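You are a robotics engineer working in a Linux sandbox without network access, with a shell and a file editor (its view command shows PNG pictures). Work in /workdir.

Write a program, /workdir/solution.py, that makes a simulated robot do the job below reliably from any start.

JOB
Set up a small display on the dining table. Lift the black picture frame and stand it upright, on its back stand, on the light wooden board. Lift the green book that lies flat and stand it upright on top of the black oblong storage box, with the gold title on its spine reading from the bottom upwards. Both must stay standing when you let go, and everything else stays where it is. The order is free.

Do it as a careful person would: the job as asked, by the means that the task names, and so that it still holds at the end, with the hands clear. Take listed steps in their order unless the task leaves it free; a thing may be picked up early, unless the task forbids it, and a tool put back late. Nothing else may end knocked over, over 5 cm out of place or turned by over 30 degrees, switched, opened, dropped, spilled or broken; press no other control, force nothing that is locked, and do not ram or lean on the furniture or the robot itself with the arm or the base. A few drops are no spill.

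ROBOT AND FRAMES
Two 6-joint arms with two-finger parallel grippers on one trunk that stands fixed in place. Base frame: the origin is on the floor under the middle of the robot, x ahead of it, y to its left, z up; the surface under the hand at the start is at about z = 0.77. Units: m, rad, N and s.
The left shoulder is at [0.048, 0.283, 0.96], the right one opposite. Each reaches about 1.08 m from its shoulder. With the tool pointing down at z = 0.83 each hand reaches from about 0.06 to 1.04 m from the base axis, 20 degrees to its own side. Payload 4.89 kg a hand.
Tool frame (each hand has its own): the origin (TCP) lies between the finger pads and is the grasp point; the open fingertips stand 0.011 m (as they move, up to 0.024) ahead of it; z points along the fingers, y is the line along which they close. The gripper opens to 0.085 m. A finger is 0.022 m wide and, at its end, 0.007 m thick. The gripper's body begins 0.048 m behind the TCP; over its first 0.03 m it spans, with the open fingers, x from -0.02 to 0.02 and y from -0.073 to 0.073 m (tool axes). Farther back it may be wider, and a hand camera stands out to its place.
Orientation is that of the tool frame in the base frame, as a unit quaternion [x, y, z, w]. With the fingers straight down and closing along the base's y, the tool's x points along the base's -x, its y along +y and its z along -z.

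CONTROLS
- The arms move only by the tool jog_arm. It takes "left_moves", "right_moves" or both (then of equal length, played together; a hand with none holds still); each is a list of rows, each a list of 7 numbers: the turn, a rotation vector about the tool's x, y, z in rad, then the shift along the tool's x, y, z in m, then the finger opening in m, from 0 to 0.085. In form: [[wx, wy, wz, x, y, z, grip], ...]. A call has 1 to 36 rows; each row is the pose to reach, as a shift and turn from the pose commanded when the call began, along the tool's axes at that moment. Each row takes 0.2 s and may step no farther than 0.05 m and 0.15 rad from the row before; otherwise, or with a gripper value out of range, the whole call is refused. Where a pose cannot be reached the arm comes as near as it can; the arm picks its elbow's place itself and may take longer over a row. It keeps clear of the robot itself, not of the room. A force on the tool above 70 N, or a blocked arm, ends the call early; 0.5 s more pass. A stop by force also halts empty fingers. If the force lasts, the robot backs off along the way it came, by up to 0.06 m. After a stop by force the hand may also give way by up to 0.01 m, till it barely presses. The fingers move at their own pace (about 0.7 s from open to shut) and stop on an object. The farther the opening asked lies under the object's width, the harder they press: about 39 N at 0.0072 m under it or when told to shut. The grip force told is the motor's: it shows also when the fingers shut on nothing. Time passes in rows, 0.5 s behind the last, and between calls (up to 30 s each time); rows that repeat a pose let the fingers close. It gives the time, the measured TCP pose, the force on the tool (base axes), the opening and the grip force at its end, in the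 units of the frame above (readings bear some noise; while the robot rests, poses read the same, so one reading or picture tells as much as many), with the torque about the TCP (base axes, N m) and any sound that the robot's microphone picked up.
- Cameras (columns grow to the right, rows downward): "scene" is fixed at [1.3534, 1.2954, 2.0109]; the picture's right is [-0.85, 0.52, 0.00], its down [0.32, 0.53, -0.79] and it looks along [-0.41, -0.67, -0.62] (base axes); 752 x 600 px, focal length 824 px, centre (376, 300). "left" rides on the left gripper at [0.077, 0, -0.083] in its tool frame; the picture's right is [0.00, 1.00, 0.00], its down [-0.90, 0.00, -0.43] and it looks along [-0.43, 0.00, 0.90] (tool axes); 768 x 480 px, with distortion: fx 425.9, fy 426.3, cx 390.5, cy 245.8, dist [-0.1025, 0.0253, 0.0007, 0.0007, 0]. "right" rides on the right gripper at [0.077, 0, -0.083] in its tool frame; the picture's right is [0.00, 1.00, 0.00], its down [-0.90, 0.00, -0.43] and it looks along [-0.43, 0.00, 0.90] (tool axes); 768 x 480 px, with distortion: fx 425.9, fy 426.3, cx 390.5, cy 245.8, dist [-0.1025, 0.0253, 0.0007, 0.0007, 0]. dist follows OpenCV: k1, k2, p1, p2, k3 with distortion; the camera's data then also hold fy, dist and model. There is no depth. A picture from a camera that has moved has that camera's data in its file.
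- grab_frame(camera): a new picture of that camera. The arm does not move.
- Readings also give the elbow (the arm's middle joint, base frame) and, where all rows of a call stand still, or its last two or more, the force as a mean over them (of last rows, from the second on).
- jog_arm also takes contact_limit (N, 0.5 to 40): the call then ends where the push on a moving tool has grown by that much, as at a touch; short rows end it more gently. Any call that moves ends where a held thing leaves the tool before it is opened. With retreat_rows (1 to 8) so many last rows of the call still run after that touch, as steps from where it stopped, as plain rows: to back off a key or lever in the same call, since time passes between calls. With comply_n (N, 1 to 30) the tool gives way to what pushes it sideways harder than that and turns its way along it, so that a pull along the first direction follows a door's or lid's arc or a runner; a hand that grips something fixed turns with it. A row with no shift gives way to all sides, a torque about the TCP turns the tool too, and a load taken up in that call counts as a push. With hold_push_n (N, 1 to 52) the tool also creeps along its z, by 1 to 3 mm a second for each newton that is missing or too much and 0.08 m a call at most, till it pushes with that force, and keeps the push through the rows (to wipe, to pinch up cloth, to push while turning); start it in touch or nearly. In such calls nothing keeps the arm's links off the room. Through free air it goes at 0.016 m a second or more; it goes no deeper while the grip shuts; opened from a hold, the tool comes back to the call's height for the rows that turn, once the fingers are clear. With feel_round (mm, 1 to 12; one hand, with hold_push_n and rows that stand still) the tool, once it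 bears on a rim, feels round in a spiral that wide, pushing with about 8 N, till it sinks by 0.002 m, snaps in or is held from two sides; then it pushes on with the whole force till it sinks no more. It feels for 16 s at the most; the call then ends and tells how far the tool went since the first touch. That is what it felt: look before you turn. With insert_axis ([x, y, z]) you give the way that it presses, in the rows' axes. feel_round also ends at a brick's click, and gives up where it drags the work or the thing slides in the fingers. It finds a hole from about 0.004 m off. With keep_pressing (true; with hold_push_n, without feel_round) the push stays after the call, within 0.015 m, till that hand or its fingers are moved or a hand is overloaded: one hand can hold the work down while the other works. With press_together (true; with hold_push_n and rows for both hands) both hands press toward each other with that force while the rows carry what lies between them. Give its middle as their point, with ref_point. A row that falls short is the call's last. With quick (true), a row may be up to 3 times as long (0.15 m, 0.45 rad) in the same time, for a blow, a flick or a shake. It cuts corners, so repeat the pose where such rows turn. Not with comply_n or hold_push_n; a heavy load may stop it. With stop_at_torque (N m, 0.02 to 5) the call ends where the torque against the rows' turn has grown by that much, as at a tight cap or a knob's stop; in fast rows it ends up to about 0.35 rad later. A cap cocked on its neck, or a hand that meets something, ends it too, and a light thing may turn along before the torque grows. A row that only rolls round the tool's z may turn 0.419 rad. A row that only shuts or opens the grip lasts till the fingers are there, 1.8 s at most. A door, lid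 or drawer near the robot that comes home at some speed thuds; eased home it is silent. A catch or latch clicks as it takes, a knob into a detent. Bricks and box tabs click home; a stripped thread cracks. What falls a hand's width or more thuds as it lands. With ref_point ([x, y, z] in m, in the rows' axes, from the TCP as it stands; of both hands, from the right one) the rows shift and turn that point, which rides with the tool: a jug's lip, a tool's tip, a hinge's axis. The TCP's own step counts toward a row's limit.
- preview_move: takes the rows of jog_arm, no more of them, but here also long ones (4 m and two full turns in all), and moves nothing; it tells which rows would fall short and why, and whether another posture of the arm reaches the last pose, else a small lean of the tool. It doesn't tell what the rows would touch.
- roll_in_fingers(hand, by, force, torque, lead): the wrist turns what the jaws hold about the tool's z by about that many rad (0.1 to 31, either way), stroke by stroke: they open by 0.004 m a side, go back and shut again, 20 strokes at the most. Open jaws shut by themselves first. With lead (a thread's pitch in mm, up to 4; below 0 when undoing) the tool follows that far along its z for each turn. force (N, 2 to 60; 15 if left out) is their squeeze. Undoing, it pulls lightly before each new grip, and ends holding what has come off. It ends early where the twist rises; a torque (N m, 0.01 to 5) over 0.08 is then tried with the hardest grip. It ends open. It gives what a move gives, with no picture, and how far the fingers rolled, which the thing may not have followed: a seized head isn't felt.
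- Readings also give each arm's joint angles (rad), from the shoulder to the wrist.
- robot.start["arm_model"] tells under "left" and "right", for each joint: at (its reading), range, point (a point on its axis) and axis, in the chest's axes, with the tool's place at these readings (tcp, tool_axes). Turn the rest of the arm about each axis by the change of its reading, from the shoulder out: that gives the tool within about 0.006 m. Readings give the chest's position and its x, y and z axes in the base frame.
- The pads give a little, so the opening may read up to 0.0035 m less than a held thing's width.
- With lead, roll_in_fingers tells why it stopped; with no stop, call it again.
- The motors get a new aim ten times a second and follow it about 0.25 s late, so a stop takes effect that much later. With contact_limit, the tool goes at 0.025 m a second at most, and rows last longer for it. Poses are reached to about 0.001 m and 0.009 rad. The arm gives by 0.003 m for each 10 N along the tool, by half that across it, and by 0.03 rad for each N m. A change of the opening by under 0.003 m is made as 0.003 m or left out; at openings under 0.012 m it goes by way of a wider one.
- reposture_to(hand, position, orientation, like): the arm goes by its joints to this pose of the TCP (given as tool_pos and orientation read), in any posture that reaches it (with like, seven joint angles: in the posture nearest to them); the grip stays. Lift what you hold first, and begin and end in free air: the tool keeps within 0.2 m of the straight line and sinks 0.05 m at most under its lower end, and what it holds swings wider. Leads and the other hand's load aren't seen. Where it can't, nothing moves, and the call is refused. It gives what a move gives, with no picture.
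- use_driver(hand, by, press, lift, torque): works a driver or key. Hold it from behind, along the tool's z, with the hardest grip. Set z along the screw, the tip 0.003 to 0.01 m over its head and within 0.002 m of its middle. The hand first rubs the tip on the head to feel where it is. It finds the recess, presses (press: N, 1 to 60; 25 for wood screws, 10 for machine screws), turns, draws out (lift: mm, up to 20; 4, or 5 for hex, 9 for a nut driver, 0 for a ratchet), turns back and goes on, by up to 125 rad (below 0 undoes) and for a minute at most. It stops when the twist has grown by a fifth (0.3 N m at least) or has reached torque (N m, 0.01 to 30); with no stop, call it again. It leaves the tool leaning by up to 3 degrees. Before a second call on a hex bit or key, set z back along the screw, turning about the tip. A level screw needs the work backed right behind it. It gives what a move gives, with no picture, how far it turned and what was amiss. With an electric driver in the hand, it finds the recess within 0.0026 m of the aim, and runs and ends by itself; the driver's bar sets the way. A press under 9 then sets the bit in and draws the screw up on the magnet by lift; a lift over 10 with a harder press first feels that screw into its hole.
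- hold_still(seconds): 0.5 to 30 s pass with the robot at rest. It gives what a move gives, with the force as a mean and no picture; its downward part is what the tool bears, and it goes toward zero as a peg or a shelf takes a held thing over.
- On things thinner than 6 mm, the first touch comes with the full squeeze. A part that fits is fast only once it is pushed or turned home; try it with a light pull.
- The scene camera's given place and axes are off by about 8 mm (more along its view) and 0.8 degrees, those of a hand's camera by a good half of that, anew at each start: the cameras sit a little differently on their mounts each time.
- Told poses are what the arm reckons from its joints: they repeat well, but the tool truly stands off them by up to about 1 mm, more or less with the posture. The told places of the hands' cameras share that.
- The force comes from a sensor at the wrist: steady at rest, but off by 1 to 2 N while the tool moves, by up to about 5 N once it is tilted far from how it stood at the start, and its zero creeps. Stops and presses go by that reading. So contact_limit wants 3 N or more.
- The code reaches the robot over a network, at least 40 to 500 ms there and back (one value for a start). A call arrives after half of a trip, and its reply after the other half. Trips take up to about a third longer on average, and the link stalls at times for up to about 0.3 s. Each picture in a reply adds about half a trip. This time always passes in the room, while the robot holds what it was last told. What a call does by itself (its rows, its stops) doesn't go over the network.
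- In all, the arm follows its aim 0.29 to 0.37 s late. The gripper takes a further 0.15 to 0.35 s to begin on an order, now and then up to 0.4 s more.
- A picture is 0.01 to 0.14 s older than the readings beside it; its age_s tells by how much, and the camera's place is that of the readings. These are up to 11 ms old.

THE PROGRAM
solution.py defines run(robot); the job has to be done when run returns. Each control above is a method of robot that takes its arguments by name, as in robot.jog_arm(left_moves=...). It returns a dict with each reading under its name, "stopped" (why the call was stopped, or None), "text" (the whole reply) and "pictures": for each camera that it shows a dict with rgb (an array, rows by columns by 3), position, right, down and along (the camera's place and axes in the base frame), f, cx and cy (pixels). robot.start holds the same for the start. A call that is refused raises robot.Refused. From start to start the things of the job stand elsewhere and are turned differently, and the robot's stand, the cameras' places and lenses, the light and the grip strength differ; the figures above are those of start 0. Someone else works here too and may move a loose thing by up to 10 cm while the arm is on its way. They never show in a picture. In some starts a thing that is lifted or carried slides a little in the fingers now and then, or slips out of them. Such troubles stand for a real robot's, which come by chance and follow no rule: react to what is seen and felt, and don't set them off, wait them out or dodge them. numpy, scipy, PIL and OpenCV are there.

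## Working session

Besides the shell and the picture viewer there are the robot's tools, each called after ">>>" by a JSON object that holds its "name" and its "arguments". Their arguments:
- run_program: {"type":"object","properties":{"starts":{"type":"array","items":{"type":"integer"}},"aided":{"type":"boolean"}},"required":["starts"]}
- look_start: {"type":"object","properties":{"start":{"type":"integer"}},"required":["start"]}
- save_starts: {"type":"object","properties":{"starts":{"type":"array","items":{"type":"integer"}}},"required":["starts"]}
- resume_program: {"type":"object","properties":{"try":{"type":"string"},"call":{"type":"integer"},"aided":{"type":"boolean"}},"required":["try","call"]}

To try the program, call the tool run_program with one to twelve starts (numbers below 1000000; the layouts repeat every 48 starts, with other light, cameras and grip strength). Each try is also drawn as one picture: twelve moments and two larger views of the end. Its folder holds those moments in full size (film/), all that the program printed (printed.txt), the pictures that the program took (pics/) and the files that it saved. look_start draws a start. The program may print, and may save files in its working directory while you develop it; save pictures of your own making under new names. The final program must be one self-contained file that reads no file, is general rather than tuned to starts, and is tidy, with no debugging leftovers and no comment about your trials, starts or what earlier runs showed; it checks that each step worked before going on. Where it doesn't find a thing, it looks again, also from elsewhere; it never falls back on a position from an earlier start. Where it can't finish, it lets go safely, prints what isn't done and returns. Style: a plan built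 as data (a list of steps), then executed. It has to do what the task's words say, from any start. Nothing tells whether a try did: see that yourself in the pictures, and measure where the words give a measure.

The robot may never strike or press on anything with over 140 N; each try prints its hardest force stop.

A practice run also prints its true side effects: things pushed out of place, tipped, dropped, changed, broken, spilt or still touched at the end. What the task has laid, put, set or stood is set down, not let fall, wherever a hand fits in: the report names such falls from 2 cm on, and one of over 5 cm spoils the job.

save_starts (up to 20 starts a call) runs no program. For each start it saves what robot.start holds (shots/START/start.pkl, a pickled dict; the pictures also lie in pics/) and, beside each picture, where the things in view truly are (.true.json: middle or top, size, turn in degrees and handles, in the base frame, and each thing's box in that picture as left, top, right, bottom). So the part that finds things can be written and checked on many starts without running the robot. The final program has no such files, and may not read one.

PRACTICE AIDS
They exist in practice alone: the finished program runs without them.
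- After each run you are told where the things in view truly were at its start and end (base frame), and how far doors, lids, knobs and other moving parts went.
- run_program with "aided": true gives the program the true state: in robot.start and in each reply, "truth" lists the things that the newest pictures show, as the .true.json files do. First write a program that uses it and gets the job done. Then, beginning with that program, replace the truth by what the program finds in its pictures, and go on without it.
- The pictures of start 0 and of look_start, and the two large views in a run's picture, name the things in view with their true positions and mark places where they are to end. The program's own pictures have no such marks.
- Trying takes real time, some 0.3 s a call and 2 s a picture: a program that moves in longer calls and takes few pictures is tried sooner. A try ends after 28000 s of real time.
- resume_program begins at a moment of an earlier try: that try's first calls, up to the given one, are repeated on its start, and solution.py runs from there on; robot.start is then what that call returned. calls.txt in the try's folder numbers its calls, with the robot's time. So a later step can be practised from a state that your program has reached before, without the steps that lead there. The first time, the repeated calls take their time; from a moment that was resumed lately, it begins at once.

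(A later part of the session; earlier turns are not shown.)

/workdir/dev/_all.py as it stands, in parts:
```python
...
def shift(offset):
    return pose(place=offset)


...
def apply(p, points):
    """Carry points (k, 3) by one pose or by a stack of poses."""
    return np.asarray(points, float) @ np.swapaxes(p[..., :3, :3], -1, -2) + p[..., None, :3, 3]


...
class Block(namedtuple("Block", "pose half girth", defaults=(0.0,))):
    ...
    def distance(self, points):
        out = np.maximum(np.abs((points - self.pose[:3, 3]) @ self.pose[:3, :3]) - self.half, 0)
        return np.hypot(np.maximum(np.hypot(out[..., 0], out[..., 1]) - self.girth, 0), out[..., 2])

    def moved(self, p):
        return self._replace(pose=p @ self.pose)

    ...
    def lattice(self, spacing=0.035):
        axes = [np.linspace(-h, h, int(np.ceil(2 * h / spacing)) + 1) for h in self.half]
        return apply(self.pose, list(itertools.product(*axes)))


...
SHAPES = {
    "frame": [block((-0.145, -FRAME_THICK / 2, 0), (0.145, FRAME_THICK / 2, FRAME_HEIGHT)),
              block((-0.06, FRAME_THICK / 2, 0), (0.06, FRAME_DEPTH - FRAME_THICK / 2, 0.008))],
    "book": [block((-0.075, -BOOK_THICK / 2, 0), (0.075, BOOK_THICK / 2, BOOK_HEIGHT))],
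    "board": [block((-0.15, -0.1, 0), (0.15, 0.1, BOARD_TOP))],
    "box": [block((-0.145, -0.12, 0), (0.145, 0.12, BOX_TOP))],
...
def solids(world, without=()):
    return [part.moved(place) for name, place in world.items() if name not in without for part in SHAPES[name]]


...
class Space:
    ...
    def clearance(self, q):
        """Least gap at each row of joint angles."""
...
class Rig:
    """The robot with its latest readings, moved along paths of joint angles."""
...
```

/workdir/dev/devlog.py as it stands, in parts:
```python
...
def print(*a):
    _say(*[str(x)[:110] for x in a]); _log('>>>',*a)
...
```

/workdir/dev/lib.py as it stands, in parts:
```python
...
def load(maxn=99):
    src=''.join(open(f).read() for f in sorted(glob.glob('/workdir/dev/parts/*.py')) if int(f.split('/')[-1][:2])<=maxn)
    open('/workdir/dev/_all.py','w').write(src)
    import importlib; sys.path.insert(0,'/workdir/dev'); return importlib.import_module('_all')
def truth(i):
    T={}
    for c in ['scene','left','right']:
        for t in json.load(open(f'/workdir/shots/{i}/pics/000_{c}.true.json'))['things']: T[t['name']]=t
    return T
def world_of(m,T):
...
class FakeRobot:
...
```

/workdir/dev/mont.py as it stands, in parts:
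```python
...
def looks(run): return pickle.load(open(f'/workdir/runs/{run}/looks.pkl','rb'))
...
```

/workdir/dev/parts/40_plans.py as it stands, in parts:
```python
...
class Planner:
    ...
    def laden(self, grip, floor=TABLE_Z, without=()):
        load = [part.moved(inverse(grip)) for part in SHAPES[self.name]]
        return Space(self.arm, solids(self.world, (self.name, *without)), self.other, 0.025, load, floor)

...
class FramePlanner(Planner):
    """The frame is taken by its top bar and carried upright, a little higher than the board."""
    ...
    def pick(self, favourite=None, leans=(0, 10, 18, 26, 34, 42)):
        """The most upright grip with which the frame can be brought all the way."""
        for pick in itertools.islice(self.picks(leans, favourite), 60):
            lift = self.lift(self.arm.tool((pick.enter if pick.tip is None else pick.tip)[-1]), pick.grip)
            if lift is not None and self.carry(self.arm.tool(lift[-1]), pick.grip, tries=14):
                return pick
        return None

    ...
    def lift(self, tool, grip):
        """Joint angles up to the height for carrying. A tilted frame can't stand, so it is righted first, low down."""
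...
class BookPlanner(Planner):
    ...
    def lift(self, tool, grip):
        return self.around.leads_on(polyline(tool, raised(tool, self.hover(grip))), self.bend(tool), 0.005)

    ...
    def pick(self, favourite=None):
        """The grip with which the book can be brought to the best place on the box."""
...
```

>>> {"name": "run_program", "arguments": {"starts": [14,62,65,52,76,77,58,59,66,69,72,83], "aided": true}}

```text
start 14: the program ran to its end; ended at 304 s after 207 calls; force stops 0; side effects: none; picture: runs/016_start14/film.png
truly, at the start (base frame, m): standing picture middle [0.985, -0.15, 0.935], turned -126.0 degrees; board top [0.53, -0.265, 0.79], turned -163.0 degrees; book middle [0.52, 0.23, 0.933], turned -179.0 degrees; black storage box middle [0.811, 0.3, 0.832], turned -55.0 degrees; tea canister middle [0.52, 0.23, 0.837], turned 180.0 degrees; wooden board middle [0.53, -0.265, 0.78], turned -163.0 degrees
truly, at the end (base frame, m): standing picture middle [0.53, -0.264, 0.955], turned 18.0 degrees; board top [0.53, -0.265, 0.79], turned -163.0 degrees; book middle [0.811, 0.303, 0.995], turned 125.0 degrees; black storage box middle [0.811, 0.3, 0.832], turned -55.0 degrees
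frame: the frame has slid toward the fingertips
frame: the frame has slid toward the fingertips
MOVED frame carry frame [  4.  -3. -15.]
frame: the frame has slid toward the fingertips
frame (0, 1, 0) slid -1 t 202
book (0, 1) slid 4 t 289
Done: the frame upright on the board.
Done: the book upright on the box.

start 62: the program ran to its end; ended at 161 s after 106 calls; force stops 0; side effects: none; picture: runs/016_start62/film.png
truly, at the start (base frame, m): standing picture middle [0.985, -0.15, 0.935], turned -126.0 degrees; board top [0.53, -0.265, 0.79], turned -163.0 degrees; book middle [0.52, 0.23, 0.933], turned -179.0 degrees; black storage box middle [0.811, 0.3, 0.832], turned -55.0 degrees; tea canister middle [0.52, 0.23, 0.837], turned 180.0 degrees; wooden board middle [0.53, -0.265, 0.78], turned -163.0 degrees
truly, at the end (base frame, m): standing picture middle [0.532, -0.266, 0.955], turned -163.0 degrees; board top [0.53, -0.265, 0.79], turned -163.0 degrees; book middle [0.811, 0.303, 0.995], turned 125.0 degrees; black storage box middle [0.811, 0.3, 0.832], turned -55.0 degrees
frame (-30, 1, 0) slid -0 t 58
book (0, 1) slid -3 t 148
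Done: the frame upright on the board.
Done: the book upright on the box.

start 65: the program ran to its end; ended at 261 s after 144 calls; force stops 0; side effects: none; picture: runs/016_start65/film.png
truly, at the start (base frame, m): standing picture middle [1.075, -0.389, 0.935], turned -135.0 degrees; board top [0.501, -0.096, 0.79], turned -48.0 degrees; book middle [0.57, 0.18, 0.933], turned -179.0 degrees; black storage box middle [0.879, 0.294, 0.832], turned 154.0 degrees; tea canister middle [0.57, 0.18, 0.837], turned 180.0 degrees; wooden board middle [0.501, -0.096, 0.78], turned -48.0 degrees
truly, at the end (base frame, m): standing picture middle [0.501, -0.095, 0.955], turned -47.0 degrees; board top [0.501, -0.096, 0.79], turned -48.0 degrees; book middle [0.879, 0.295, 0.995], turned 64.0 degrees; black storage box middle [0.879, 0.294, 0.832], turned 154.0 degrees
frame: the frame has slid toward the fingertips
frame (-22, 1, 0) slid -1 t 134
book (10, 1) slid 3 t 245
Done: the frame upright on the board.
Done: the book upright on the box.

start 52: the program ran to its end; ended at 197 s after 121 calls; force stops 0; side effects: none; picture: runs/016_start52/film.png
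truly, at the start (base frame, m): standing picture middle [0.999, -0.147, 0.935], turned 149.0 degrees; board top [0.524, -0.25, 0.79], turned -144.0 degrees; book middle [0.52, 0.13, 0.933], turned -179.0 degrees; black storage box middle [0.919, 0.251, 0.832], turned -138.0 degrees; tea canister middle [0.52, 0.13, 0.837], turned 180.0 degrees; wooden board middle [0.524, -0.25, 0.78], turned -144.0 degrees
truly, at the end (base frame, m): standing picture middle [0.526, -0.249, 0.955], turned 36.0 degrees; board top [0.524, -0.25, 0.79], turned -144.0 degrees; book middle [0.918, 0.251, 0.995], turned -138.0 degrees; black storage box middle [0.919, 0.251, 0.832], turned -138.0 degrees
MOVED frame draw_nearer frame [-210.  128.    0.]
frame (-22, 1, 0) slid 3 t 92
book (-22, 1) slid 28 t 182
Done: the frame upright on the board.
Done: the book upright on the box.

start 76: the program ran to its end; ended at 221 s after 103 calls; force stops 0; side effects: none; picture: runs/016_start76/film.png
truly, at the start (base frame, m): standing picture middle [0.81, -0.383, 0.935], turned -114.0 degrees; board top [0.461, -0.206, 0.79], turned -110.0 degrees; book middle [0.47, 0.13, 0.933], turned -179.0 degrees; black storage box middle [0.802, 0.19, 0.832], turned 74.0 degrees; tea canister middle [0.47, 0.13, 0.837], turned 180.0 degrees; wooden board middle [0.461, -0.206, 0.78], turned -110.0 degrees
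truly, at the end (base frame, m): standing picture middle [0.463, -0.208, 0.955], turned -110.0 degrees; board top [0.461, -0.206, 0.79], turned -110.0 degrees; book middle [0.802, 0.191, 0.995], turned 74.0 degrees; black storage box middle [0.802, 0.19, 0.832], turned 74.0 degrees
frame (0, 1, 0) slid 7 t 76
book (0, -1) slid 4 t 196
Done: the frame upright on the board.
Done: the book upright on the box.

start 77: the program ran to its end; ended at 161 s after 102 calls; force stops 0; side effects: none; picture: runs/016_start77/film.png
truly, at the start (base frame, m): standing picture middle [0.797, -0.348, 0.935], turned -83.0 degrees; board top [0.492, -0.369, 0.79], turned 176.0 degrees; book middle [0.52, 0.18, 0.933], turned -179.0 degrees; black storage box middle [0.866, 0.31, 0.832], turned -156.0 degrees; tea canister middle [0.52, 0.18, 0.837], turned 180.0 degrees; wooden board middle [0.492, -0.369, 0.78], turned 176.0 degrees
truly, at the end (base frame, m): standing picture middle [0.494, -0.367, 0.955], turned -3.0 degrees; board top [0.492, -0.369, 0.79], turned 176.0 degrees; book middle [0.868, 0.311, 0.995], turned 114.0 degrees; black storage box middle [0.866, 0.31, 0.832], turned -156.0 degrees
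frame (0, 1, 0) slid 8 t 59
book (5, 1) slid 2 t 146
Done: the frame upright on the board.
Done: the book upright on the box.

start 58: the program ran to its end; ended at 333 s after 158 calls; force stops 0; side effects: none; picture: runs/016_start58/film.png
truly, at the start (base frame, m): standing picture middle [1.054, -0.232, 0.935], turned 51.0 degrees; board top [0.639, -0.334, 0.79], turned -33.0 degrees; book middle [0.52, 0.18, 0.933], turned -179.0 degrees; black storage box middle [0.88, 0.35, 0.832], turned 176.0 degrees; tea canister middle [0.52, 0.18, 0.837], turned 180.0 degrees; wooden board middle [0.639, -0.334, 0.78], turned -33.0 degrees
truly, at the end (base frame, m): standing picture middle [0.64, -0.334, 0.955], turned -35.0 degrees; board top [0.639, -0.334, 0.79], turned -33.0 degrees; book middle [0.88, 0.349, 0.995], turned -94.0 degrees; black storage box middle [0.88, 0.35, 0.832], turned 176.0 degrees
MOVED frame draw_nearer frame [-121. -154.    0.]
frame: the frame has slid toward the fingertips
frame (22, 1, 0) slid 3 t 190
book (-10, 1) slid 15 t 310
Done: the frame upright on the board.
Done: the book upright on the box.

start 59: the program ran to its end; ended at 170 s after 104 calls; force stops 0; side effects: none; picture: runs/016_start59/film.png
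truly, at the start (base frame, m): standing picture middle [0.979, -0.262, 0.935], turned 66.0 degrees; board top [0.548, -0.354, 0.79], turned -125.0 degrees; book middle [0.52, 0.18, 0.933], turned -179.0 degrees; black storage box middle [0.78, 0.294, 0.832], turned -32.0 degrees; tea canister middle [0.52, 0.18, 0.837], turned 180.0 degrees; wooden board middle [0.548, -0.354, 0.78], turned -125.0 degrees
truly, at the end (base frame, m): standing picture middle [0.55, -0.351, 0.955], turned 55.0 degrees; board top [0.548, -0.354, 0.79], turned -125.0 degrees; book middle [0.782, 0.294, 0.995], turned 58.0 degrees; black storage box middle [0.78, 0.294, 0.832], turned -32.0 degrees
frame (30, -1, 18) slid 1 t 65
book (0, 1) slid -2 t 156
Done: the frame upright on the board.
Done: the book upright on the box.

start 66: the program ran to its end; ended at 227 s after 111 calls; force stops 0; side effects: none; picture: runs/016_start66/film.png
truly, at the start (base frame, m): standing picture middle [1.057, -0.3, 0.935], turned -166.0 degrees; board top [0.545, -0.117, 0.79], turned -141.0 degrees; book middle [0.52, 0.18, 0.933], turned -179.0 degrees; black storage box middle [0.835, 0.328, 0.832], turned -174.0 degrees; tea canister middle [0.52, 0.18, 0.837], turned 180.0 degrees; wooden board middle [0.545, -0.117, 0.78], turned -141.0 degrees
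truly, at the end (base frame, m): standing picture middle [0.549, -0.116, 0.955], turned -142.0 degrees; board top [0.545, -0.117, 0.79], turned -141.0 degrees; book middle [0.836, 0.327, 0.995], turned 96.0 degrees; black storage box middle [0.835, 0.328, 0.832], turned -174.0 degrees
frame (-37, 1, 0) slid 5 t 83
book (0, 1) slid 8 t 208
Done: the frame upright on the board.
Done: the book upright on the box.

start 69: the program ran to its end; ended at 221 s after 127 calls; force stops 0; side effects: none; picture: runs/016_start69/film.png
truly, at the start (base frame, m): standing picture middle [0.933, -0.316, 0.935], turned 102.0 degrees; board top [0.544, -0.25, 0.79], turned 136.0 degrees; book middle [0.52, 0.18, 0.933], turned -179.0 degrees; black storage box middle [0.86, 0.074, 0.832], turned -180.0 degrees; tea canister middle [0.52, 0.18, 0.837], turned -180.0 degrees; wooden board middle [0.544, -0.25, 0.78], turned 136.0 degrees
truly, at the end (base frame, m): standing picture middle [0.542, -0.252, 0.955], turned 136.0 degrees; board top [0.544, -0.25, 0.79], turned 136.0 degrees; book middle [0.838, 0.096, 0.995], turned -120.0 degrees; black storage box middle [0.86, 0.074, 0.832], turned -180.0 degrees
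frame: no way to lift the frame
frame (0, 1, 26) slid -2 t 109
book (-10, 1) slid -4 t 204
Done: the frame upright on the board.
Done: the book upright on the box.

start 72: the program ran to its end; ended at 232 s after 108 calls; force stops 0; side effects: none; picture: runs/016_start72/film.png
truly, at the start (base frame, m): standing picture middle [1.047, -0.061, 0.935], turned -80.0 degrees; board top [0.575, -0.337, 0.79], turned 99.0 degrees; book middle [0.52, 0.23, 0.933], turned -179.0 degrees; black storage box middle [0.856, 0.31, 0.832], turned -47.0 degrees; tea canister middle [0.52, 0.23, 0.837], turned 180.0 degrees; wooden board middle [0.575, -0.337, 0.78], turned 99.0 degrees
truly, at the end (base frame, m): standing picture middle [0.576, -0.338, 0.955], turned -82.0 degrees; board top [0.575, -0.337, 0.79], turned 99.0 degrees; book middle [0.856, 0.311, 0.995], turned 43.0 degrees; black storage box middle [0.856, 0.31, 0.832], turned -47.0 degrees
frame (-15, 1, 34) slid -2 t 79
book (5, 1) slid 0 t 212
Done: the frame upright on the board.
Done: the book upright on the box.

start 83: the program ran to its end; ended at 219 s after 101 calls; force stops 0; side effects: none; picture: runs/016_start83/film.png
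truly, at the start (base frame, m): standing picture middle [0.9, -0.076, 0.935], turned 113.0 degrees; board top [0.442, -0.13, 0.79], turned 168.0 degrees; book middle [0.52, 0.18, 0.933], turned -179.0 degrees; black storage box middle [0.83, 0.261, 0.832], turned -6.0 degrees; tea canister middle [0.52, 0.18, 0.837], turned 180.0 degrees; wooden board middle [0.442, -0.13, 0.78], turned 168.0 degrees
truly, at the end (base frame, m): standing picture middle [0.443, -0.129, 0.955], turned 168.0 degrees; board top [0.442, -0.13, 0.79], turned 168.0 degrees; book middle [0.83, 0.262, 0.995], turned 84.0 degrees; black storage box middle [0.83, 0.261, 0.832], turned -6.0 degrees
frame (0, 1, 34) slid 2 t 80
book (0, 1) slid 2 t 198
Done: the frame upright on the board.
Done: the book upright on the box.
```

```bash
cd /workdir/runs; for s in 14 65 58; do echo == $s; grep -B5 -A3 "slid tow" 016_start$s/log.txt | cut -c1-250; done; echo == 69; grep -B12 -A32 "no way" 016_start69/log.txt | cut -c1-220; grep -h swing 016_*/log.txt | cut -c1-200 | head -30; grep -B12 -A3 "book set_down" 016_start52/log.txt | cut -c1-220
```

```text
== 14
    jog right 9  32.0 p [ 0.939 -0.113  1.115] q [0.1  0.92 0.46 1.78 1.21 2.36] F [0.2, 0.0, -7.9] w 0.0221  
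  look 32.0 cpu 0.5  book[0 0 0] frame[2 1 0] box[2 0 0] board[2 0 0] grip [-0.    -0.001  0.304]
frame carry
    jog right 18 {'contact_limit': 4.5} 36.7 p [ 0.878 -0.128  1.117] q [0.09 0.7  0.87 1.94 1.21 2.35] F [-0.5, -0.7, -0.6] w 0.0232 stopped in row 10 (right hand): the force on the tool changed by as much as was asked; the commanded pose now lies o
  look 38.8 cpu 0.6  book[0 0 0] frame[2 0 0] box[2 1 0] board[2 0 0] grip [-0.005 -0.001  0.347]
>>> frame: the frame has slid toward the fingertips
  look 38.8 cpu 0.7  book[0 0 0] frame[2 0 0] box[2 1 0] board[2 0 0] grip [-0.005 -0.001  0.347]
    jog right 8 {'contact_limit': 9} 42.8 p [ 0.883 -0.13   1.117] q [0.08 0.72 0.82 1.9  1.19 2.34] F [-3.2, -0.2, -0.3] w 0.0221 stopped in row 6 (right hand): the force on the tool changed by as much as was asked; the commanded pose now lies on th
    jog right 10  49.6 p [ 0.885 -0.13   1.117] q [0.08 0.72 0.82 1.9  1.19 2.34] F [-0.2, -0.3, -0.9] w 0.0852  
--
    jog right 8  77.7 p [ 0.882 -0.135  1.066] q [0.13 0.86 0.6  1.64 1.38 2.33] F [-5.4, -2.1, 12.8] w 0.0223  
frame lift
    jog right 9  80.2 p [ 0.874 -0.13   1.116] q [0.14 0.85 0.49 1.54 1.4  2.34] F [-0.1, -0.2, -7.9] w 0.0221  
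  look 80.2 cpu 0.8  book[0 0 0] frame[1 0 1] box[1 1 0] board[2 1 0] grip [-0.004 -0.001  0.332]
frame carry
>>> frame: the frame has slid toward the fingertips
  look 80.2 cpu 0.8  book[0 0 0] frame[2 0 0] box[1 1 0] board[2 0 0] grip [-0.004 -0.001  0.332]
    jog right 12 {'contact_limit': 9} 85.4 p [ 0.882 -0.134  1.102] q [0.13 0.88 0.46 1.53 1.39 2.33] F [-0.6, -0.6, -5.2] w 0.0221 stopped in row 10 (right hand): the force on the tool changed by as much as was asked; the commanded pose now lies on 
    jog right 10  92.2 p [ 0.882 -0.134  1.102] q [0.13 0.88 0.46 1.53 1.39 2.33] F [-0.3, 0.0, -0.3] w 0.0852  
--
    jog right 9  123.1 p [ 0.875 -0.132  1.115] q [0.14 0.85 0.5  1.55 1.4  2.33] F [0.2, -0.2, -7.5] w 0.0223  
  look 123.1 cpu 0.6  book[0 0 0] frame[2 1 1] box[1 1 0] board[2 1 0] grip [-0.001 -0.001  0.296]
frame carry
    jog right 19 {'contact_limit': 4.5} 128.9 p [ 0.791 -0.149  1.117] q [0.13 0.55 1.   1.76 1.4  2.32] F [-0.1, -0.4, 0.0] w 0.0232 stopped in row 13 (right hand): the force on the tool changed by as much as was asked; the commanded pose now lies o
  look 131.0 cpu 0.8  book[0 0 0] frame[2 1 0] box[1 1 0] board[2 1 0] grip [-0.006 -0.     0.347]
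>>> frame: the frame has slid toward the fingertips
  look 131.0 cpu 0.8  book[0 0 0] frame[2 1 0] box[1 1 0] board[2 1 0] grip [-0.006 -0.     0.347]
    jog right 8 {'contact_limit': 9} 135.5 p [ 0.797 -0.154  1.117] q [0.12 0.57 0.97 1.72 1.38 2.3 ] F [-2.2, 2.3, 0.7] w 0.0221 stopped in row 6 (right hand): the force on the tool changed by as much as was asked; the commanded pose now lies on the
    jog right 10  141.1 p [ 0.797 -0.154  1.117] q [0.12 0.57 0.97 1.72 1.38 2.31] F [-0.3, -0.1, -0.8] w 0.0852  
== 65
    jog right 8  39.3 p [ 1.013 -0.346  1.118] q [-0.19  1.02  0.33  1.78  1.07  2.26] F [-0.7, -1.3, -7.7] w 0.0221  
  look 39.3 cpu 0.7  book[1 0 0] frame[1 1 0] box[3 0 1] board[2 1 0] grip [ 0.    -0.001  0.309]
frame carry
    jog right 21 {'contact_limit': 4.5} 45.6 p [ 0.945 -0.319  1.121] q [-0.17  0.73  0.85  2.02  1.08  2.28] F [-1.0, -1.2, -0.3] w 0.0231 stopped in row 13 (right hand): the force on the tool changed by as much as was asked; the commanded pose now 
  look 47.8 cpu 0.7  book[1 1 0] frame[2 1 0] box[3 0 1] board[1 1 0] grip [ 0.002 -0.001  0.351]
>>> frame: the frame has slid toward the fingertips
  look 47.8 cpu 0.7  book[1 1 0] frame[ 2  1 -1] box[3 0 1] board[1 1 0] grip [ 0.002 -0.     0.351]
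    jog right 8 {'contact_limit': 9} 53.5 p [ 0.951 -0.324  1.121] q [-0.18  0.75  0.81  1.98  1.06  2.28] F [-3.5, -1.9, 1.1] w 0.0221 stopped in row 7 (right hand): the force on the tool changed by as much as was asked; the commanded pose now lies 
    jog right 10  60.7 p [ 0.952 -0.324  1.12 ] q [-0.18  0.76  0.8   1.97  1.06  2.28] F [-1.1, -1.1, 0.1] w 0.0853  
== 58
    jog right 8  87.0 p [ 0.962 -0.424  1.115] q [-0.28  0.96  0.34  1.5   1.08  2.03] F [-0.7, -0.2, -7.6] w 0.022  
  look 87.0 cpu 0.7  book[1 4 0] frame[1 0 0] box[2 1 0] board[3 0 0] grip [0.001 0.001 0.304]
frame carry
    jog right 25 {'contact_limit': 4.5} 91.5 p [ 0.955 -0.422  1.119] q [-0.28  0.92  0.42  1.54  1.08  2.03] F [-1.1, 0.0, -0.5] w 0.0232 stopped in row 5 (right hand): the force on the tool changed by as much as was asked; the commanded pose now li
  look 93.9 cpu 0.8  book[1 4 0] frame[ 2  1 -1] box[2 1 0] board[2 0 0] grip [-0.002  0.001  0.349]
>>> frame: the frame has slid toward the fingertips
  look 93.9 cpu 0.6  book[1 3 0] frame[ 2  1 -1] box[2 1 0] board[3 0 0] grip [-0.002  0.001  0.349]
    jog right 8 {'contact_limit': 9} 101.4 p [ 0.95  -0.416  1.118] q [-0.27  0.87  0.52  1.62  1.09  2.04] F [-2.0, -1.0, -0.5] w 0.022 stopped in row 7 (right hand): the force on the tool changed by as much as was asked; the commanded pose now lies
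    jog right 10  109.1 p [ 0.95  -0.415  1.118] q [-0.27  0.88  0.51  1.6   1.09  2.04] F [-1.2, -0.4, -0.8] w 0.0848  
== 69
    jog right 15  18.8 p [ 0.859 -0.363  1.264] q [-0.13  0.6   0.59  1.56  1.46 -1.53] F [-0.8, 0.5, -0.5] w 0.0853  
  look 18.8 cpu 1.0  book[ 2 -1  0] frame[ 2 -4  0] box[ 2 -2  0] board[ 0 -2  0]
    jog right 6  22.9 p [ 0.963 -0.314  1.155] q [-0.06  0.85  0.48  1.78  1.46 -1.81] F [-0.6, 0.3, 0.0] w 0.0853  
  look 22.9 cpu 0.6  book[ 2 -1  0] frame[ 1 -5  0] box[ 3 -2  0] board[ 3 -3  0]
  pick (0, 1, 26) 0.05600000000000002
frame grasp
    jog right 11 {'contact_limit': 6} 28.3 p [ 0.983 -0.311  1.079] q [-0.06  0.89  0.61  1.95  1.46 -1.81] F [-0.8, 0.0, 0.5] w 0.0853  
  look 28.3 cpu 0.7  book[ 2 -1  0] frame[ 1 -5  0] box[ 3 -2  0] board[ 3 -3  0]
    jog right 6  32.4 p [ 0.983 -0.311  1.079] q [-0.06  0.89  0.61  1.95  1.46 -1.81] F [-0.8, 0.1, 0.4] w 0.0561  
    jog right 11  35.5 p [ 0.924 -0.324  1.094] q [-0.06  0.9   0.43  1.52  1.52 -1.83] F [1.1, 1.1, 1.2] w 0.0565  
    jog right 8  39.3 p [ 0.924 -0.323  1.095] q [-0.06  0.9   0.43  1.52  1.52 -1.83] F [1.5, 0.2, 4.0] w 0.0221  
frame lift
>>> frame: no way to lift the frame
    jog right 8  43.3 p [ 0.924 -0.323  1.094] q [-0.06  0.91  0.41  1.5   1.52 -1.83] F [1.6, 0.1, 0.3] w 0.0567  
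    jog right 7 {'contact_limit': 12} 46.8 p [ 0.982 -0.31   1.079] q [-0.06  0.88  0.63  1.97  1.46 -1.81] F [-0.5, 0.2, -0.3] w 0.0565  
    jog right 8  49.5 p [ 0.982 -0.31   1.079] q [-0.06  0.88  0.63  1.97  1.46 -1.81] F [-0.9, 0.4, 0.2] w 0.0853  
    jog right 7 {'contact_limit': 12} 53.6 p [ 0.964 -0.315  1.156] q [-0.06  0.86  0.48  1.78  1.46 -1.82] F [-0.4, -0.2, -0.7] w 0.0853  
frame watch
    jog right 19  58.2 p [ 0.387 -0.379  1.43 ] q [-0.36 -0.24  1.    0.86  1.49 -0.61] F [0.1, 0.0, -0.4] w 0.0853  
  look 58.2 cpu 0.7  book[ 2 -1  0] frame[ 2 -5  0] box[ 2 -2  0] board[ 1 -3  0]
frame draw_nearer
frame reach_for
    jog right 15  63.4 p [ 0.843 -0.371  1.272] q [-0.14  0.56  0.64  1.55  1.47 -1.5 ] F [-0.5, 0.2, 0.4] w 0.0853  
  look 63.4 cpu 0.7  book[ 2 -1  0] frame[ 2 -5  0] box[ 2 -2  0] board[ 0 -2  0]
    jog right 7  67.0 p [ 0.96  -0.315  1.154] q [-0.06  0.84  0.51  1.78  1.45 -1.81] F [-0.8, 0.3, 0.3] w 0.0853  
  look 67.0 cpu 0.6  book[ 2 -1  0] frame[ 1 -5  0] box[ 2 -2  0] board[ 2 -3  0]
  pick (0, 1, 26) 0.05600000000000002
frame grasp
    jog right 10 {'contact_limit': 6} 72.4 p [ 0.982 -0.31   1.079] q [-0.05  0.89  0.61  1.94  1.46 -1.81] F [-0.6, 0.4, 0.2] w 0.0853  
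  look 72.4 cpu 0.5  book[ 2 -1  0] frame[ 1 -5  0] box[ 2 -2  0] board[ 2 -3  0]
    jog right 6  76.3 p [ 0.982 -0.31   1.079] q [-0.05  0.89  0.61  1.94  1.46 -1.81] F [-0.5, 0.3, 0.4] w 0.0561  
    jog right 10  79.1 p [ 0.922 -0.324  1.094] q [-0.06  0.88  0.48  1.55  1.52 -1.83] F [1.6, 0.0, -0.5] w 0.0565  
    jog right 8  82.4 p [ 0.922 -0.323  1.095] q [-0.06  0.88  0.47  1.54  1.52 -1.83] F [1.3, 0.1, 2.8] w 0.0221  
frame lift
    jog right 15  86.8 p [ 0.853 -0.326  1.119] q [-0.05  0.88  0.35  1.19  1.58 -1.83] F [-0.4, 0.5, -6.8] w 0.0221  
  look 86.8 cpu 1.0  book[ 2 -1  0] frame[ 2 -3  1] box[ 3 -2  0] board[0 0 0] grip [-0.002  0.001  0.309]
frame carry
    jog right 19 {'contact_limit': 4.5} 94.9 p [ 0.725 -0.272  1.118] q [ 0.02  0.44  1.08  1.5   1.57 -1.87] F [0.1, 0.3, -7.4] w 0.0221  
  look 94.9 cpu 1.1  book[ 2 -1  0] frame[ 1 -3  1] box[ 3 -3  1] board[-1 -2  0] grip [-0.003  0.     0.309]
    jog right 18 {'contact_limit': 4.5} 103.4 p [ 0.587 -0.209  1.118] q [ 0.15  0.15  1.46  1.6   1.58 -2.22] F [-0.1, -0.4, -7.8] w 0.0221  
  look 103.4 cpu 0.5  book[ 5 -1  0] frame[ 3 -2  3] box[ 3 -3  1] board[ 2 -3  0] grip [-0.002  0.     0.306]
frame set_down
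    jog right 13 {'contact_limit': 9} 106.9 p [ 0.582 -0.218  1.1  ] q [ 0.13  0.12  1.55  1.68  1.57 -2.25] F [0.2, 0.6, -5.5] w 0.0221 stopped in row 10 (right hand): the force on the tool changed by as much as was ask
  look 109.0 cpu 0.7  book[ 5 -1  0] frame[ 3 -2  3] box[ 3 -2  1] board[ 0.546 -0.253  0.78 ] grip [-0.002  0.     0.307]
frame let_go
    swing left True 233.3 q [-0.03 -0.03  2.17  1.42 -0.21 -1.72] aim [-0.03 -0.03  2.17  1.41 -0.21 -1.73] None
    swing left True 267.0 q [-0.04  0.3   1.56  0.4   0.2  -1.45] aim [-0.04  0.29  1.56  0.4   0.2  -1.45] None
    swing left True 125.3 q [ 0.11 -0.02  2.27  1.34 -0.2  -1.65] aim [ 0.11 -0.02  2.28  1.36 -0.21 -1.63] None
    swing left True 159.3 q [-0.04  0.29  1.56  0.4   0.2  -1.45] aim [-0.04  0.29  1.56  0.4   0.2  -1.45] None
    swing left True 233.4 q [ 0.04 -0.05  2.18  1.35 -0.2  -1.75] aim [ 0.04 -0.05  2.19  1.36 -0.21 -1.75] None
    swing left True 274.6 q [-0.04  0.29  1.57  0.42  0.2  -1.44] aim [-0.04  0.29  1.56  0.4   0.2  -1.44] None
    swing left True 99.8 q [ 0.01 -0.08  2.04  1.42 -0.2  -1.8 ] aim [ 0.01 -0.08  2.04  1.41 -0.21 -1.82] None
    swing left True 135.0 q [-0.04  0.29  1.56  0.4   0.2  -1.44] aim [-0.04  0.29  1.56  0.4   0.2  -1.44] None
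    swing left True 93.1 q [-0.04 -0.03  2.17  1.4  -0.2  -1.74] aim [-0.04 -0.03  2.17  1.41 -0.21 -1.73] None
    swing left True 126.5 q [-0.04  0.29  1.56  0.4   0.2  -1.46] aim [-0.04  0.29  1.56  0.4   0.2  -1.45] None
    swing left True 175.7 q [ 0.47 -0.19  2.02  1.31 -0.2  -1.51] aim [ 0.47 -0.19  2.02  1.3  -0.21 -1.53] None
    swing left True 221.7 q [-0.44  0.01  1.67  0.14  0.2  -1.54] aim [-0.44  0.01  1.67  0.13  0.2  -1.55] None
    swing left True 127.8 q [ 0.09 -0.07  2.09  1.38 -0.2  -1.79] aim [ 0.09 -0.07  2.09  1.37 -0.21 -1.79] None
    swing left True 177.8 q [-0.44  0.02  1.67  0.12  0.2  -1.58] aim [-0.44  0.01  1.67  0.13  0.2  -1.56] None
    swing left True 143.1 q [ 0.03 -0.04  2.15  1.39 -0.2  -1.73] aim [ 0.03 -0.04  2.15  1.38 -0.21 -1.74] None
    swing left True 179.9 q [-0.11  0.24  1.59  0.5   0.2  -1.32] aim [-0.11  0.25  1.58  0.48  0.2  -1.33] None
    swing left True 133.6 q [-0.02 -0.08  2.09  1.36 -0.2  -1.86] aim [-0.02 -0.08  2.09  1.35 -0.21 -1.87] None
    swing left True 184.5 q [-0.04  0.29  1.56  0.41  0.2  -1.45] aim [-0.04  0.29  1.56  0.4   0.2  -1.45] None
    swing left True 122.4 q [ 0.2  -0.13  2.1   1.4  -0.2  -0.72] aim [ 0.2  -0.13  2.1   1.39 -0.21 -0.73] None
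    swing left True 173.7 q [-0.23  0.3   1.53  0.9   0.2   2.2 ] aim [-0.23  0.3   1.52  0.88  0.2   2.19] None
    swing left True 91.5 q [ 0.1  -0.05  2.05  1.39 -0.2  -1.79] aim [ 0.1  -0.05  2.05  1.38 -0.21 -1.8 ] None
    swing left True 124.8 q [-0.04  0.29  1.56  0.41  0.2  -1.45] aim [-0.04  0.29  1.56  0.4   0.2  -1.45] None
    swing left True 124.1 q [ 0.22 -0.27  1.96  1.37 -0.2  -1.63] aim [ 0.22 -0.27  1.97  1.37 -0.21 -1.63] None
    swing left True 175.7 q [-0.23  0.3   1.52  0.88  0.2  -0.95] aim [-0.23  0.3   1.52  0.88  0.2  -0.95] None
book lift
    jog left 7  147.2 p [0.441 0.131 0.978] q [ 0.34 -0.08  2.54  0.89 -1.52 -1.57] F [-1.8, 0.1, -7.5] w 0.026  
  look 147.2 cpu 1.3  book[0 2 1] frame[-1  0  0] box[1 1 0] board[0 0 0] grip [-0.001  0.001  0.18 ]
book carry
    jog left 31  157.9 p [0.63  0.071 1.165] q [-0.04  0.29  1.56  0.39 -0.18 -1.48] F [-0.9, 0.0, -4.0] w 0.026  
    swing left True 159.3 q [-0.04  0.29  1.56  0.4   0.2  -1.45] aim [-0.04  0.29  1.56  0.4   0.2  -1.45] None
    jog left 18  163.7 p [0.598 0.123 1.073] q [-0.04  0.29  1.56  1.43  0.7  -0.24] F [-0.5, 0.2, -3.7] w 0.026  
  look 163.7 cpu 0.6  book[2 0 1] frame[-1  0  0] box[1 1 0] board[0 0 0] grip [0.003 0.002 0.202]
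    jog left 17  168.9 p [0.714 0.17  1.138] q [0.03 0.4  1.14 1.55 1.16 0.91] F [0.6, 0.1, -5.1] w 0.026  
  look 168.9 cpu 0.7  book[2 0 3] frame[-1  0  0] box[1 0 0] board[ 2 -2  0] grip [0.005 0.002 0.201]
    jog left 22  175.1 p [0.917 0.253 1.141] q [-0.03  0.88  0.39  1.5   1.33  2.3 ] F [-0.1, -0.6, -5.7] w 0.026  
  look 175.1 cpu 0.7  book[ 1 -1  1] frame[-1  0  0] box[ 1 -1  1] board[0 0 0] grip [0.006 0.001 0.208]
book set_down
    jog left 16 {'contact_limit': 9} 179.5 p [0.915 0.254 1.105] q [-0.03  0.83  0.58  1.63  1.33  2.3 ] F [-0.6, 0.7, -2.5] w 0.026 stopped in row 14 (left hand): the force on the tool changed by as much as was asked; t
  look 181.6 cpu 0.7  book[1 0 2] frame[-1  0  0] box[1 0 1] board[0 0 0] grip [0.005 0.001 0.207]
book let_go
```

```bash
cd /workdir/runs; python - <<'E'
import glob,re
for d in sorted(glob.glob('01[01456]_*'))+sorted(glob.glob('009_*')):
    cur=None; out={'frame':[],'book':[]}; 
    for l in open(d+'/log.txt'):
        m=re.match(r'(frame|book) (\w+)',l)
        if m: cur=m.group(1); step=m.group(2)
        m=re.search(r'grip \[(.*)\]',l)
        if m and cur:
            g=[float(x) for x in m.group(1).split()]
            out[cur].append('%s%d'%(step[0],round(g[2]*1000)))
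        if 'slipped' in l: out[cur].append('OUT')
    print(d,' '.join(out['frame']),'|',' '.join(out['book']))
E
```

```text
010_start1 l310 c314 c316 s315 | l178 c183 c181 c186 s185
010_start10 l309 c341 c346 s348 | l180 c175 c175 c177 s176
010_start11 l310 c309 c309 s309 | l176 c178 c176 s176
010_start12 l352 l308 c309 c308 s307 | l178 c176 c176 c175 s175
010_start13 l309 c309 c310 s309 | l178 c176 c175 s175
010_start14 l341 l309 OUT l317 c317 c317 s317 | l179 c177 c177 c177 s177
010_start2 OUT l309 c309 c308 s309 | l178 c179 c180 c184 s185
010_start3 l309 c308 c320 s320 | l179 l179 c181 c179 c181 s180
010_start5 l309 c309 c307 s307 | l177 c176 c174 s174
010_start6 l310 c310 c309 s310 | l179 c178 c175 s176
010_start7 l309 c309 c307 s307 | l179 c180 c182 c181 s181
010_start8 l308 c307 s307 | l179 c176 c176 c176 s176
011_start15 l335 l324 c324 s324 | l179 c174 c173 c180 c179 c179 s179
011_start16 l336 l309 c316 c315 s315 | l178 c179 c179 c178 s179
011_start17 l310 OUT | l179 l184 c188 c189 c189 s189
011_start18 l308 c308 c308 c307 s307 | l179 c177 c179 c176 s175
011_start19 l309 c309 c308 s309 | l179 c178 c178 s177
011_start20 l308 c308 c313 c317 s317 | l180 c186 c192 c194 s192
011_start22 l315 OUT | l180 l184 c191 c190 c195 s193 s192 s192
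011_start23 l308 c307 c307 c306 s311 | l179 c180 c179 c179 s179
011_start24 l320 c320 c320 s320 | l178 c184 c184 c190 c190 s189
011_start25 l308 c307 c307 c307 s307 | l178 c181 c181 c180 s180
011_start26 l308 c309 c315 c315 s315 | l179 c178 c177 c178 c178 s177
011_start27 l308 c309 c309 c311 s310 | l179 c176 c175 c175 s175
014_start14 l307 OUT l296 c349 c349 s348 | l179 c183 c183 c182 s183
014_start17 l311 c310 c311 c308 c309 s308 | l180 c184 c186 c187 s187
014_start2 l295 c295 c298 s298 | l178 c174 c177 c177 s177
014_start22 l318 l318 l302 c303 c304 c305 s305 | l180 c174 c173 c173 s173
014_start24 l316 c315 c325 s325 | l178 c187 c187 c188 s188
014_start28 l344 l344 l297 c350 c349 OUT l326 l326 l295 c296 s299 | l180 c177 c178 s178
014_start29 l330 l330 l297 OUT | l179 c193 c193 c193 s193
014_start30 l296 c296 c297 s296 | l178 c177 c175 c175 s175
014_start31 l296 c295 c295 c306 s307 | l179 c177 c178 c183 s183
014_start4 l345 l345 l300 c353 c352 c351 s350 | l180 c178 c186 c188 s188
015_start14 l306 c312 c312 OUT | l178 c182 c182 c181 c181 s181
015_start17 l312 c311 c310 c314 c316 s316 | l181 c184 c182 c184 s184
015_start2 l296 c295 c298 s299 | l178 c188 c196 c196 s202
015_start22 l296 c297 c298 c299 s299 | l179 c189 c197 c201 s201
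015_start28 l343 c343 l296 c348 c348 l296 c296 c296 s296 | l179 c176 c179 s179
015_start29 l347 c348 l296 c296 c296 s296 | l179 c182 c182 c187 s187
015_start32 l295 c295 c293 s294 | l178 c178 c182 c182 s181
015_start33 l295 c296 c295 s296 | l180 c180 c177 s177
015_start34 l300 c300 c299 s299 | l180 c184 c188 c187 s188
015_start35 l308 c315 c316 s316 | l179 c181 c179 s179
015_start4 l300 c305 c306 c304 s304 | l181 c177 c176 c176 s176
016_start14 l304 c347 c347 l332 c332 l296 c347 c347 l296 c295 c295 s295 | l179 c175 c178 c183 s183
016_start52 l299 c299 c302 c301 s301 | l180 c202 c201 c208 s207
016_start58 l304 c349 c349 l299 c306 c301 s301 | l180 c182 c181 c194 c194 s194
016_start59 l303 c305 c306 s304 | l179 c178 c178 c177 s177
016_start62 l304 c304 c304 c304 s303 | l178 c176 c176 c176 s176
016_start65 l309 c351 c351 l299 c298 c299 c298 s297 | l179 c180 c183 c182 s182
016_start66 l308 c310 c311 c314 c314 s314 | l178 c182 c186 c186 s187
016_start69 l309 c309 c306 s307 | l178 c176 c175 c175 s175
016_start72 l308 c308 c308 c307 s307 | l179 c179 c180 c179 s179
016_start76 l303 c303 c303 c303 s303 | l176 c181 c182 s183
016_start77 l298 c304 c304 s304 | l178 c182 c182 c182 s181
016_start83 l310 c311 c311 s311 | l178 c184 c181 s181
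009_start0 l309 c309 c308 c309 s312 | l179 c187 c186 c186 s186
009_start21 l309 c308 c311 s311 | l180 c186 c186 c187 s185
009_start4 l308 OUT l329 l308 c309 c312 s312 | l179 c180 c176 c177 s177
009_start9 l308 c309 c310 s310 | l179 c177 c178 s178
```

```bash
cd /workdir/dev; nproc; free -g | head -2; cat > r1.py <<'E'
import sys; sys.path.insert(0,'/workdir/dev')
from lib import *
m=load(70)
L=pickle.load(open('../runs/016_start69/looks.pkl','rb'))
rig=m.Rig(FakeRobot(21))
l=[l for l in L if l['tag']=='frame grasp'][0]
rig.reading=l['reading']; W=l['places']
P=m.FramePlanner(rig,W,'right','frame'); p=P.pick((0,1,26)); print(p.key,p.tip[-1])
for d in ([0,0,0],[0.002,0,0],[0,0,0.002],[0.003,0,0.002]):
    tool=m.shift(d)@P.arm.tool(p.tip[-1]); lift=P.lift(tool,p.grip)
    print(d,None if lift is None else (lift[:,2].min(),P.laden(p.grip,0.74).clearance(lift).min(),P.arm.tool(lift[-1])[:3,3]))
E
export OMP_NUM_THREADS=1 OPENBLAS_NUM_THREADS=1; python r1.py
```

```text
2
               total        used        free      shared  buff/cache   available
Mem:               3           0           3           0           0           3
(0, 1, 26) [-0.057  0.893  0.455  1.533  1.521 -1.831]
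[0, 0, 0] (np.float64(0.15268632301363222), np.float64(0.02391649978027484), array([ 0.852, -0.325,  1.119]))
[0.002, 0, 0] None
[0, 0, 0.002] (np.float64(0.15268632301363222), np.float64(0.02391649978027484), array([ 0.852, -0.325,  1.119]))
[0.003, 0, 0.002] None
```

```bash
cd /workdir/dev; cat t3.py; cat > d1.py <<'E'
import sys; sys.path.insert(0,'/workdir/dev')
from lib import *
m=load(40)
R=[]
for i in range(36):
    W=world_of(m,truth(i)); f=m.apply(W['frame'],(0,0.05,0))[0]
    def dist(a,b): return min(s.distance(np.concatenate([p.moved(W[a]).lattice(0.01) for p in m.SHAPES[a]])).min() for s in m.solids({b:W[b]}))
    print(i,'frame',f[:2],'%.2f %.2f'%(np.hypot(f[0]-0.048,f[1]+0.283),np.hypot(*f[:2])),'board',W['board'][:2,3],'box',W['box'][:2,3],'book',W['canister'][:2,3],'gaps %.2f %.2f %.2f %.2f'%(dist('frame','board'),dist('frame','box'),dist('board','canister'),dist('box','canister')))
E
python d1.py
```

```text
import sys; sys.path.insert(0,'/workdir/dev')
from lib import *
m=load(40)
for i in range(0,36):
    rig=m.Rig(FakeRobot(i)); W=world_of(m,truth(i))
    setq(m,rig,'right',np.array([-0.46,-0.3,1.0,.75,1.28,-1.35]))
    W['frame']=W['board']@m.shift((0,-0.05,0.02))
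    P=m.BookPlanner(rig,W,'left','book'); t=time.time(); p=P.pick(None)
    if p is None: print(i,'none',time.time()-t); continue
    tool=P.arm.tool(P.lift(P.arm.tool(p.enter[-1]),p.grip)[-1]); way,goal=P.carry(tool,p.grip)
    B=P.arm.tool(way)@m.inverse(p.grip)
    rel=m.inverse(W['box'])@goal
    t1=time.time(); r=P.room.route(np.array([-0.236,-0.236,1.899,1.578,1.241,-1.826]),p.enter[0])
    print(i,p.key,'off',rel[:2,3].round(2),'%.0f'%np.degrees(m.heading(rel)),'q3min %.2f'%way[:,2].min(),len(way),'zmax %.2f'%P.arm.tool(way)[:,2,3].max(),'%.1fs'%(t1-t), r and len(r),'%.1f'%(time.time()-t1))
0 frame [ 0.906 -0.077] 0.88 0.91 board [ 0.545 -0.216] box [0.881 0.292] book [0.52 0.23] gaps 0.12 0.08 0.22 0.17
1 frame [ 0.815 -0.211] 0.77 0.84 board [ 0.472 -0.153] box [0.9   0.209] book [0.52 0.13] gaps 0.11 0.13 0.13 0.15
2 frame [ 0.903 -0.165] 0.86 0.92 board [ 0.618 -0.37 ] box [0.831 0.177] book [0.47 0.13] gaps 0.11 0.09 0.29 0.17
3 frame [ 0.929 -0.293] 0.88 0.97 board [ 0.57  -0.135] box [0.837 0.2  ] book [0.57 0.18] gaps 0.07 0.26 0.16 0.06
4 frame [ 0.999 -0.147] 0.96 1.01 board [ 0.524 -0.25 ] box [0.919 0.251] book [0.52 0.13] gaps 0.22 0.09 0.17 0.19
5 frame [ 0.77  -0.437] 0.74 0.89 board [ 0.458 -0.156] box [0.803 0.229] book [0.52 0.18] gaps 0.12 0.35 0.19 0.11
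6 frame [ 0.819 -0.09 ] 0.79 0.82 board [ 0.416 -0.085] box [0.77  0.316] book [0.52 0.18] gaps 0.14 0.08 0.06 0.11
7 frame [ 0.926 -0.146] 0.89 0.94 board [ 0.458 -0.178] box [0.891 0.275] book [0.57 0.18] gaps 0.22 0.14 0.22 0.11
8 frame [ 0.933 -0.123] 0.90 0.94 board [ 0.625 -0.118] box [0.844 0.252] book [0.52 0.18] gaps 0.07 0.13 0.09 0.13
9 frame [ 0.834 -0.224] 0.79 0.86 board [ 0.501 -0.222] box [0.746 0.263] book [0.47 0.13] gaps 0.10 0.26 0.20 0.12
10 frame [ 1.054 -0.232] 1.01 1.08 board [ 0.639 -0.334] box [0.88 0.35] book [0.52 0.18] gaps 0.18 0.37 0.30 0.17
11 frame [ 0.979 -0.262] 0.93 1.01 board [ 0.548 -0.354] box [0.78  0.294] book [0.52 0.18] gaps 0.18 0.32 0.31 0.07
12 frame [ 0.752 -0.083] 0.73 0.76 board [ 0.402 -0.11 ] box [0.801 0.381] book [0.47 0.23] gaps 0.05 0.17 0.20 0.13
13 frame [ 0.777 -0.137] 0.74 0.79 board [ 0.51  -0.198] box [0.813 0.212] book [0.52 0.13] gaps 0.03 0.04 0.12 0.08
14 frame [ 0.985 -0.15 ] 0.95 1.00 board [ 0.53  -0.265] box [0.811 0.3  ] book [0.52 0.23] gaps 0.17 0.22 0.33 0.11
15 frame [ 0.684 -0.196] 0.64 0.71 board [ 0.481 -0.275] box [0.892 0.175] book [0.52 0.13] gaps 0.03 0.14 0.21 0.20
16 frame [ 1.086 -0.209] 1.04 1.11 board [ 0.555 -0.363] box [0.799 0.321] book [0.52 0.18] gaps 0.22 0.37 0.32 0.14
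17 frame [ 1.075 -0.388] 1.03 1.14 board [ 0.501 -0.096] box [0.879 0.294] book [0.57 0.18] gaps 0.40 0.41 0.09 0.09
18 frame [ 1.057 -0.3  ] 1.01 1.10 board [ 0.545 -0.117] box [0.835 0.328] book [0.52 0.18] gaps 0.25 0.46 0.10 0.13
19 frame [ 0.845 -0.14 ] 0.81 0.86 board [ 0.52  -0.277] box [0.789 0.211] book [0.52 0.18] gaps 0.06 0.08 0.23 0.06
20 frame [ 0.885 -0.344] 0.84 0.95 board [ 0.46  -0.083] box [0.912 0.253] book [0.57 0.18] gaps 0.23 0.28 0.13 0.18
21 frame [ 0.933 -0.316] 0.89 0.99 board [ 0.544 -0.25 ] box [0.86  0.074] book [0.52 0.18] gaps 0.14 0.12 0.20 0.15
22 frame [ 0.913 -0.298] 0.87 0.96 board [ 0.501 -0.094] box [0.926 0.195] book [0.52 0.18] gaps 0.23 0.23 0.11 0.17
23 frame [ 0.749 -0.362] 0.71 0.83 board [ 0.406 -0.072] box [0.85  0.377] book [0.47 0.23] gaps 0.12 0.45 0.08 0.23
24 frame [ 1.047 -0.061] 1.02 1.05 board [ 0.575 -0.337] box [0.856 0.31 ] book [0.52 0.23] gaps 0.35 0.10 0.37 0.13
25 frame [ 0.765 -0.471] 0.74 0.90 board [ 0.484 -0.173] box [0.851 0.234] book [0.47 0.13] gaps 0.19 0.47 0.09 0.20
26 frame [ 0.773 -0.429] 0.74 0.88 board [ 0.521 -0.086] box [0.966 0.295] book [0.57 0.18] gaps 0.18 0.42 0.07 0.22
27 frame [ 0.929 -0.136] 0.89 0.94 board [ 0.444 -0.237] box [0.886 0.316] book [0.52 0.23] gaps 0.23 0.25 0.27 0.15
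28 frame [ 0.81  -0.383] 0.77 0.90 board [ 0.461 -0.206] box [0.802 0.19 ] book [0.47 0.13] gaps 0.22 0.25 0.12 0.13
29 frame [ 0.797 -0.348] 0.75 0.87 board [ 0.492 -0.369] box [0.866 0.31 ] book [0.52 0.18] gaps 0.08 0.35 0.40 0.17
30 frame [ 0.767 -0.294] 0.72 0.82 board [ 0.402 -0.109] box [0.834 0.402] book [0.52 0.23] gaps 0.10 0.49 0.15 0.12
31 frame [ 0.903 -0.375] 0.86 0.98 board [ 0.482 -0.339] box [0.833 0.263] book [0.52 0.18] gaps 0.16 0.41 0.31 0.13
32 frame [ 0.755 -0.113] 0.73 0.76 board [ 0.603 -0.408] box [0.805 0.233] book [0.52 0.13] gaps 0.15 0.14 0.32 0.08
33 frame [ 0.839 -0.253] 0.79 0.88 board [ 0.547 -0.209] box [0.828 0.278] book [0.57 0.23] gaps 0.09 0.22 0.22 0.02
34 frame [ 0.855 -0.34 ] 0.81 0.92 board [ 0.56  -0.309] box [0.851 0.237] book [0.52 0.18] gaps 0.07 0.25 0.26 0.11
35 frame [ 0.9   -0.076] 0.88 0.90 board [ 0.442 -0.13 ] box [0.83  0.261] book [0.52 0.18] gaps 0.21 0.05 0.17 0.10
```

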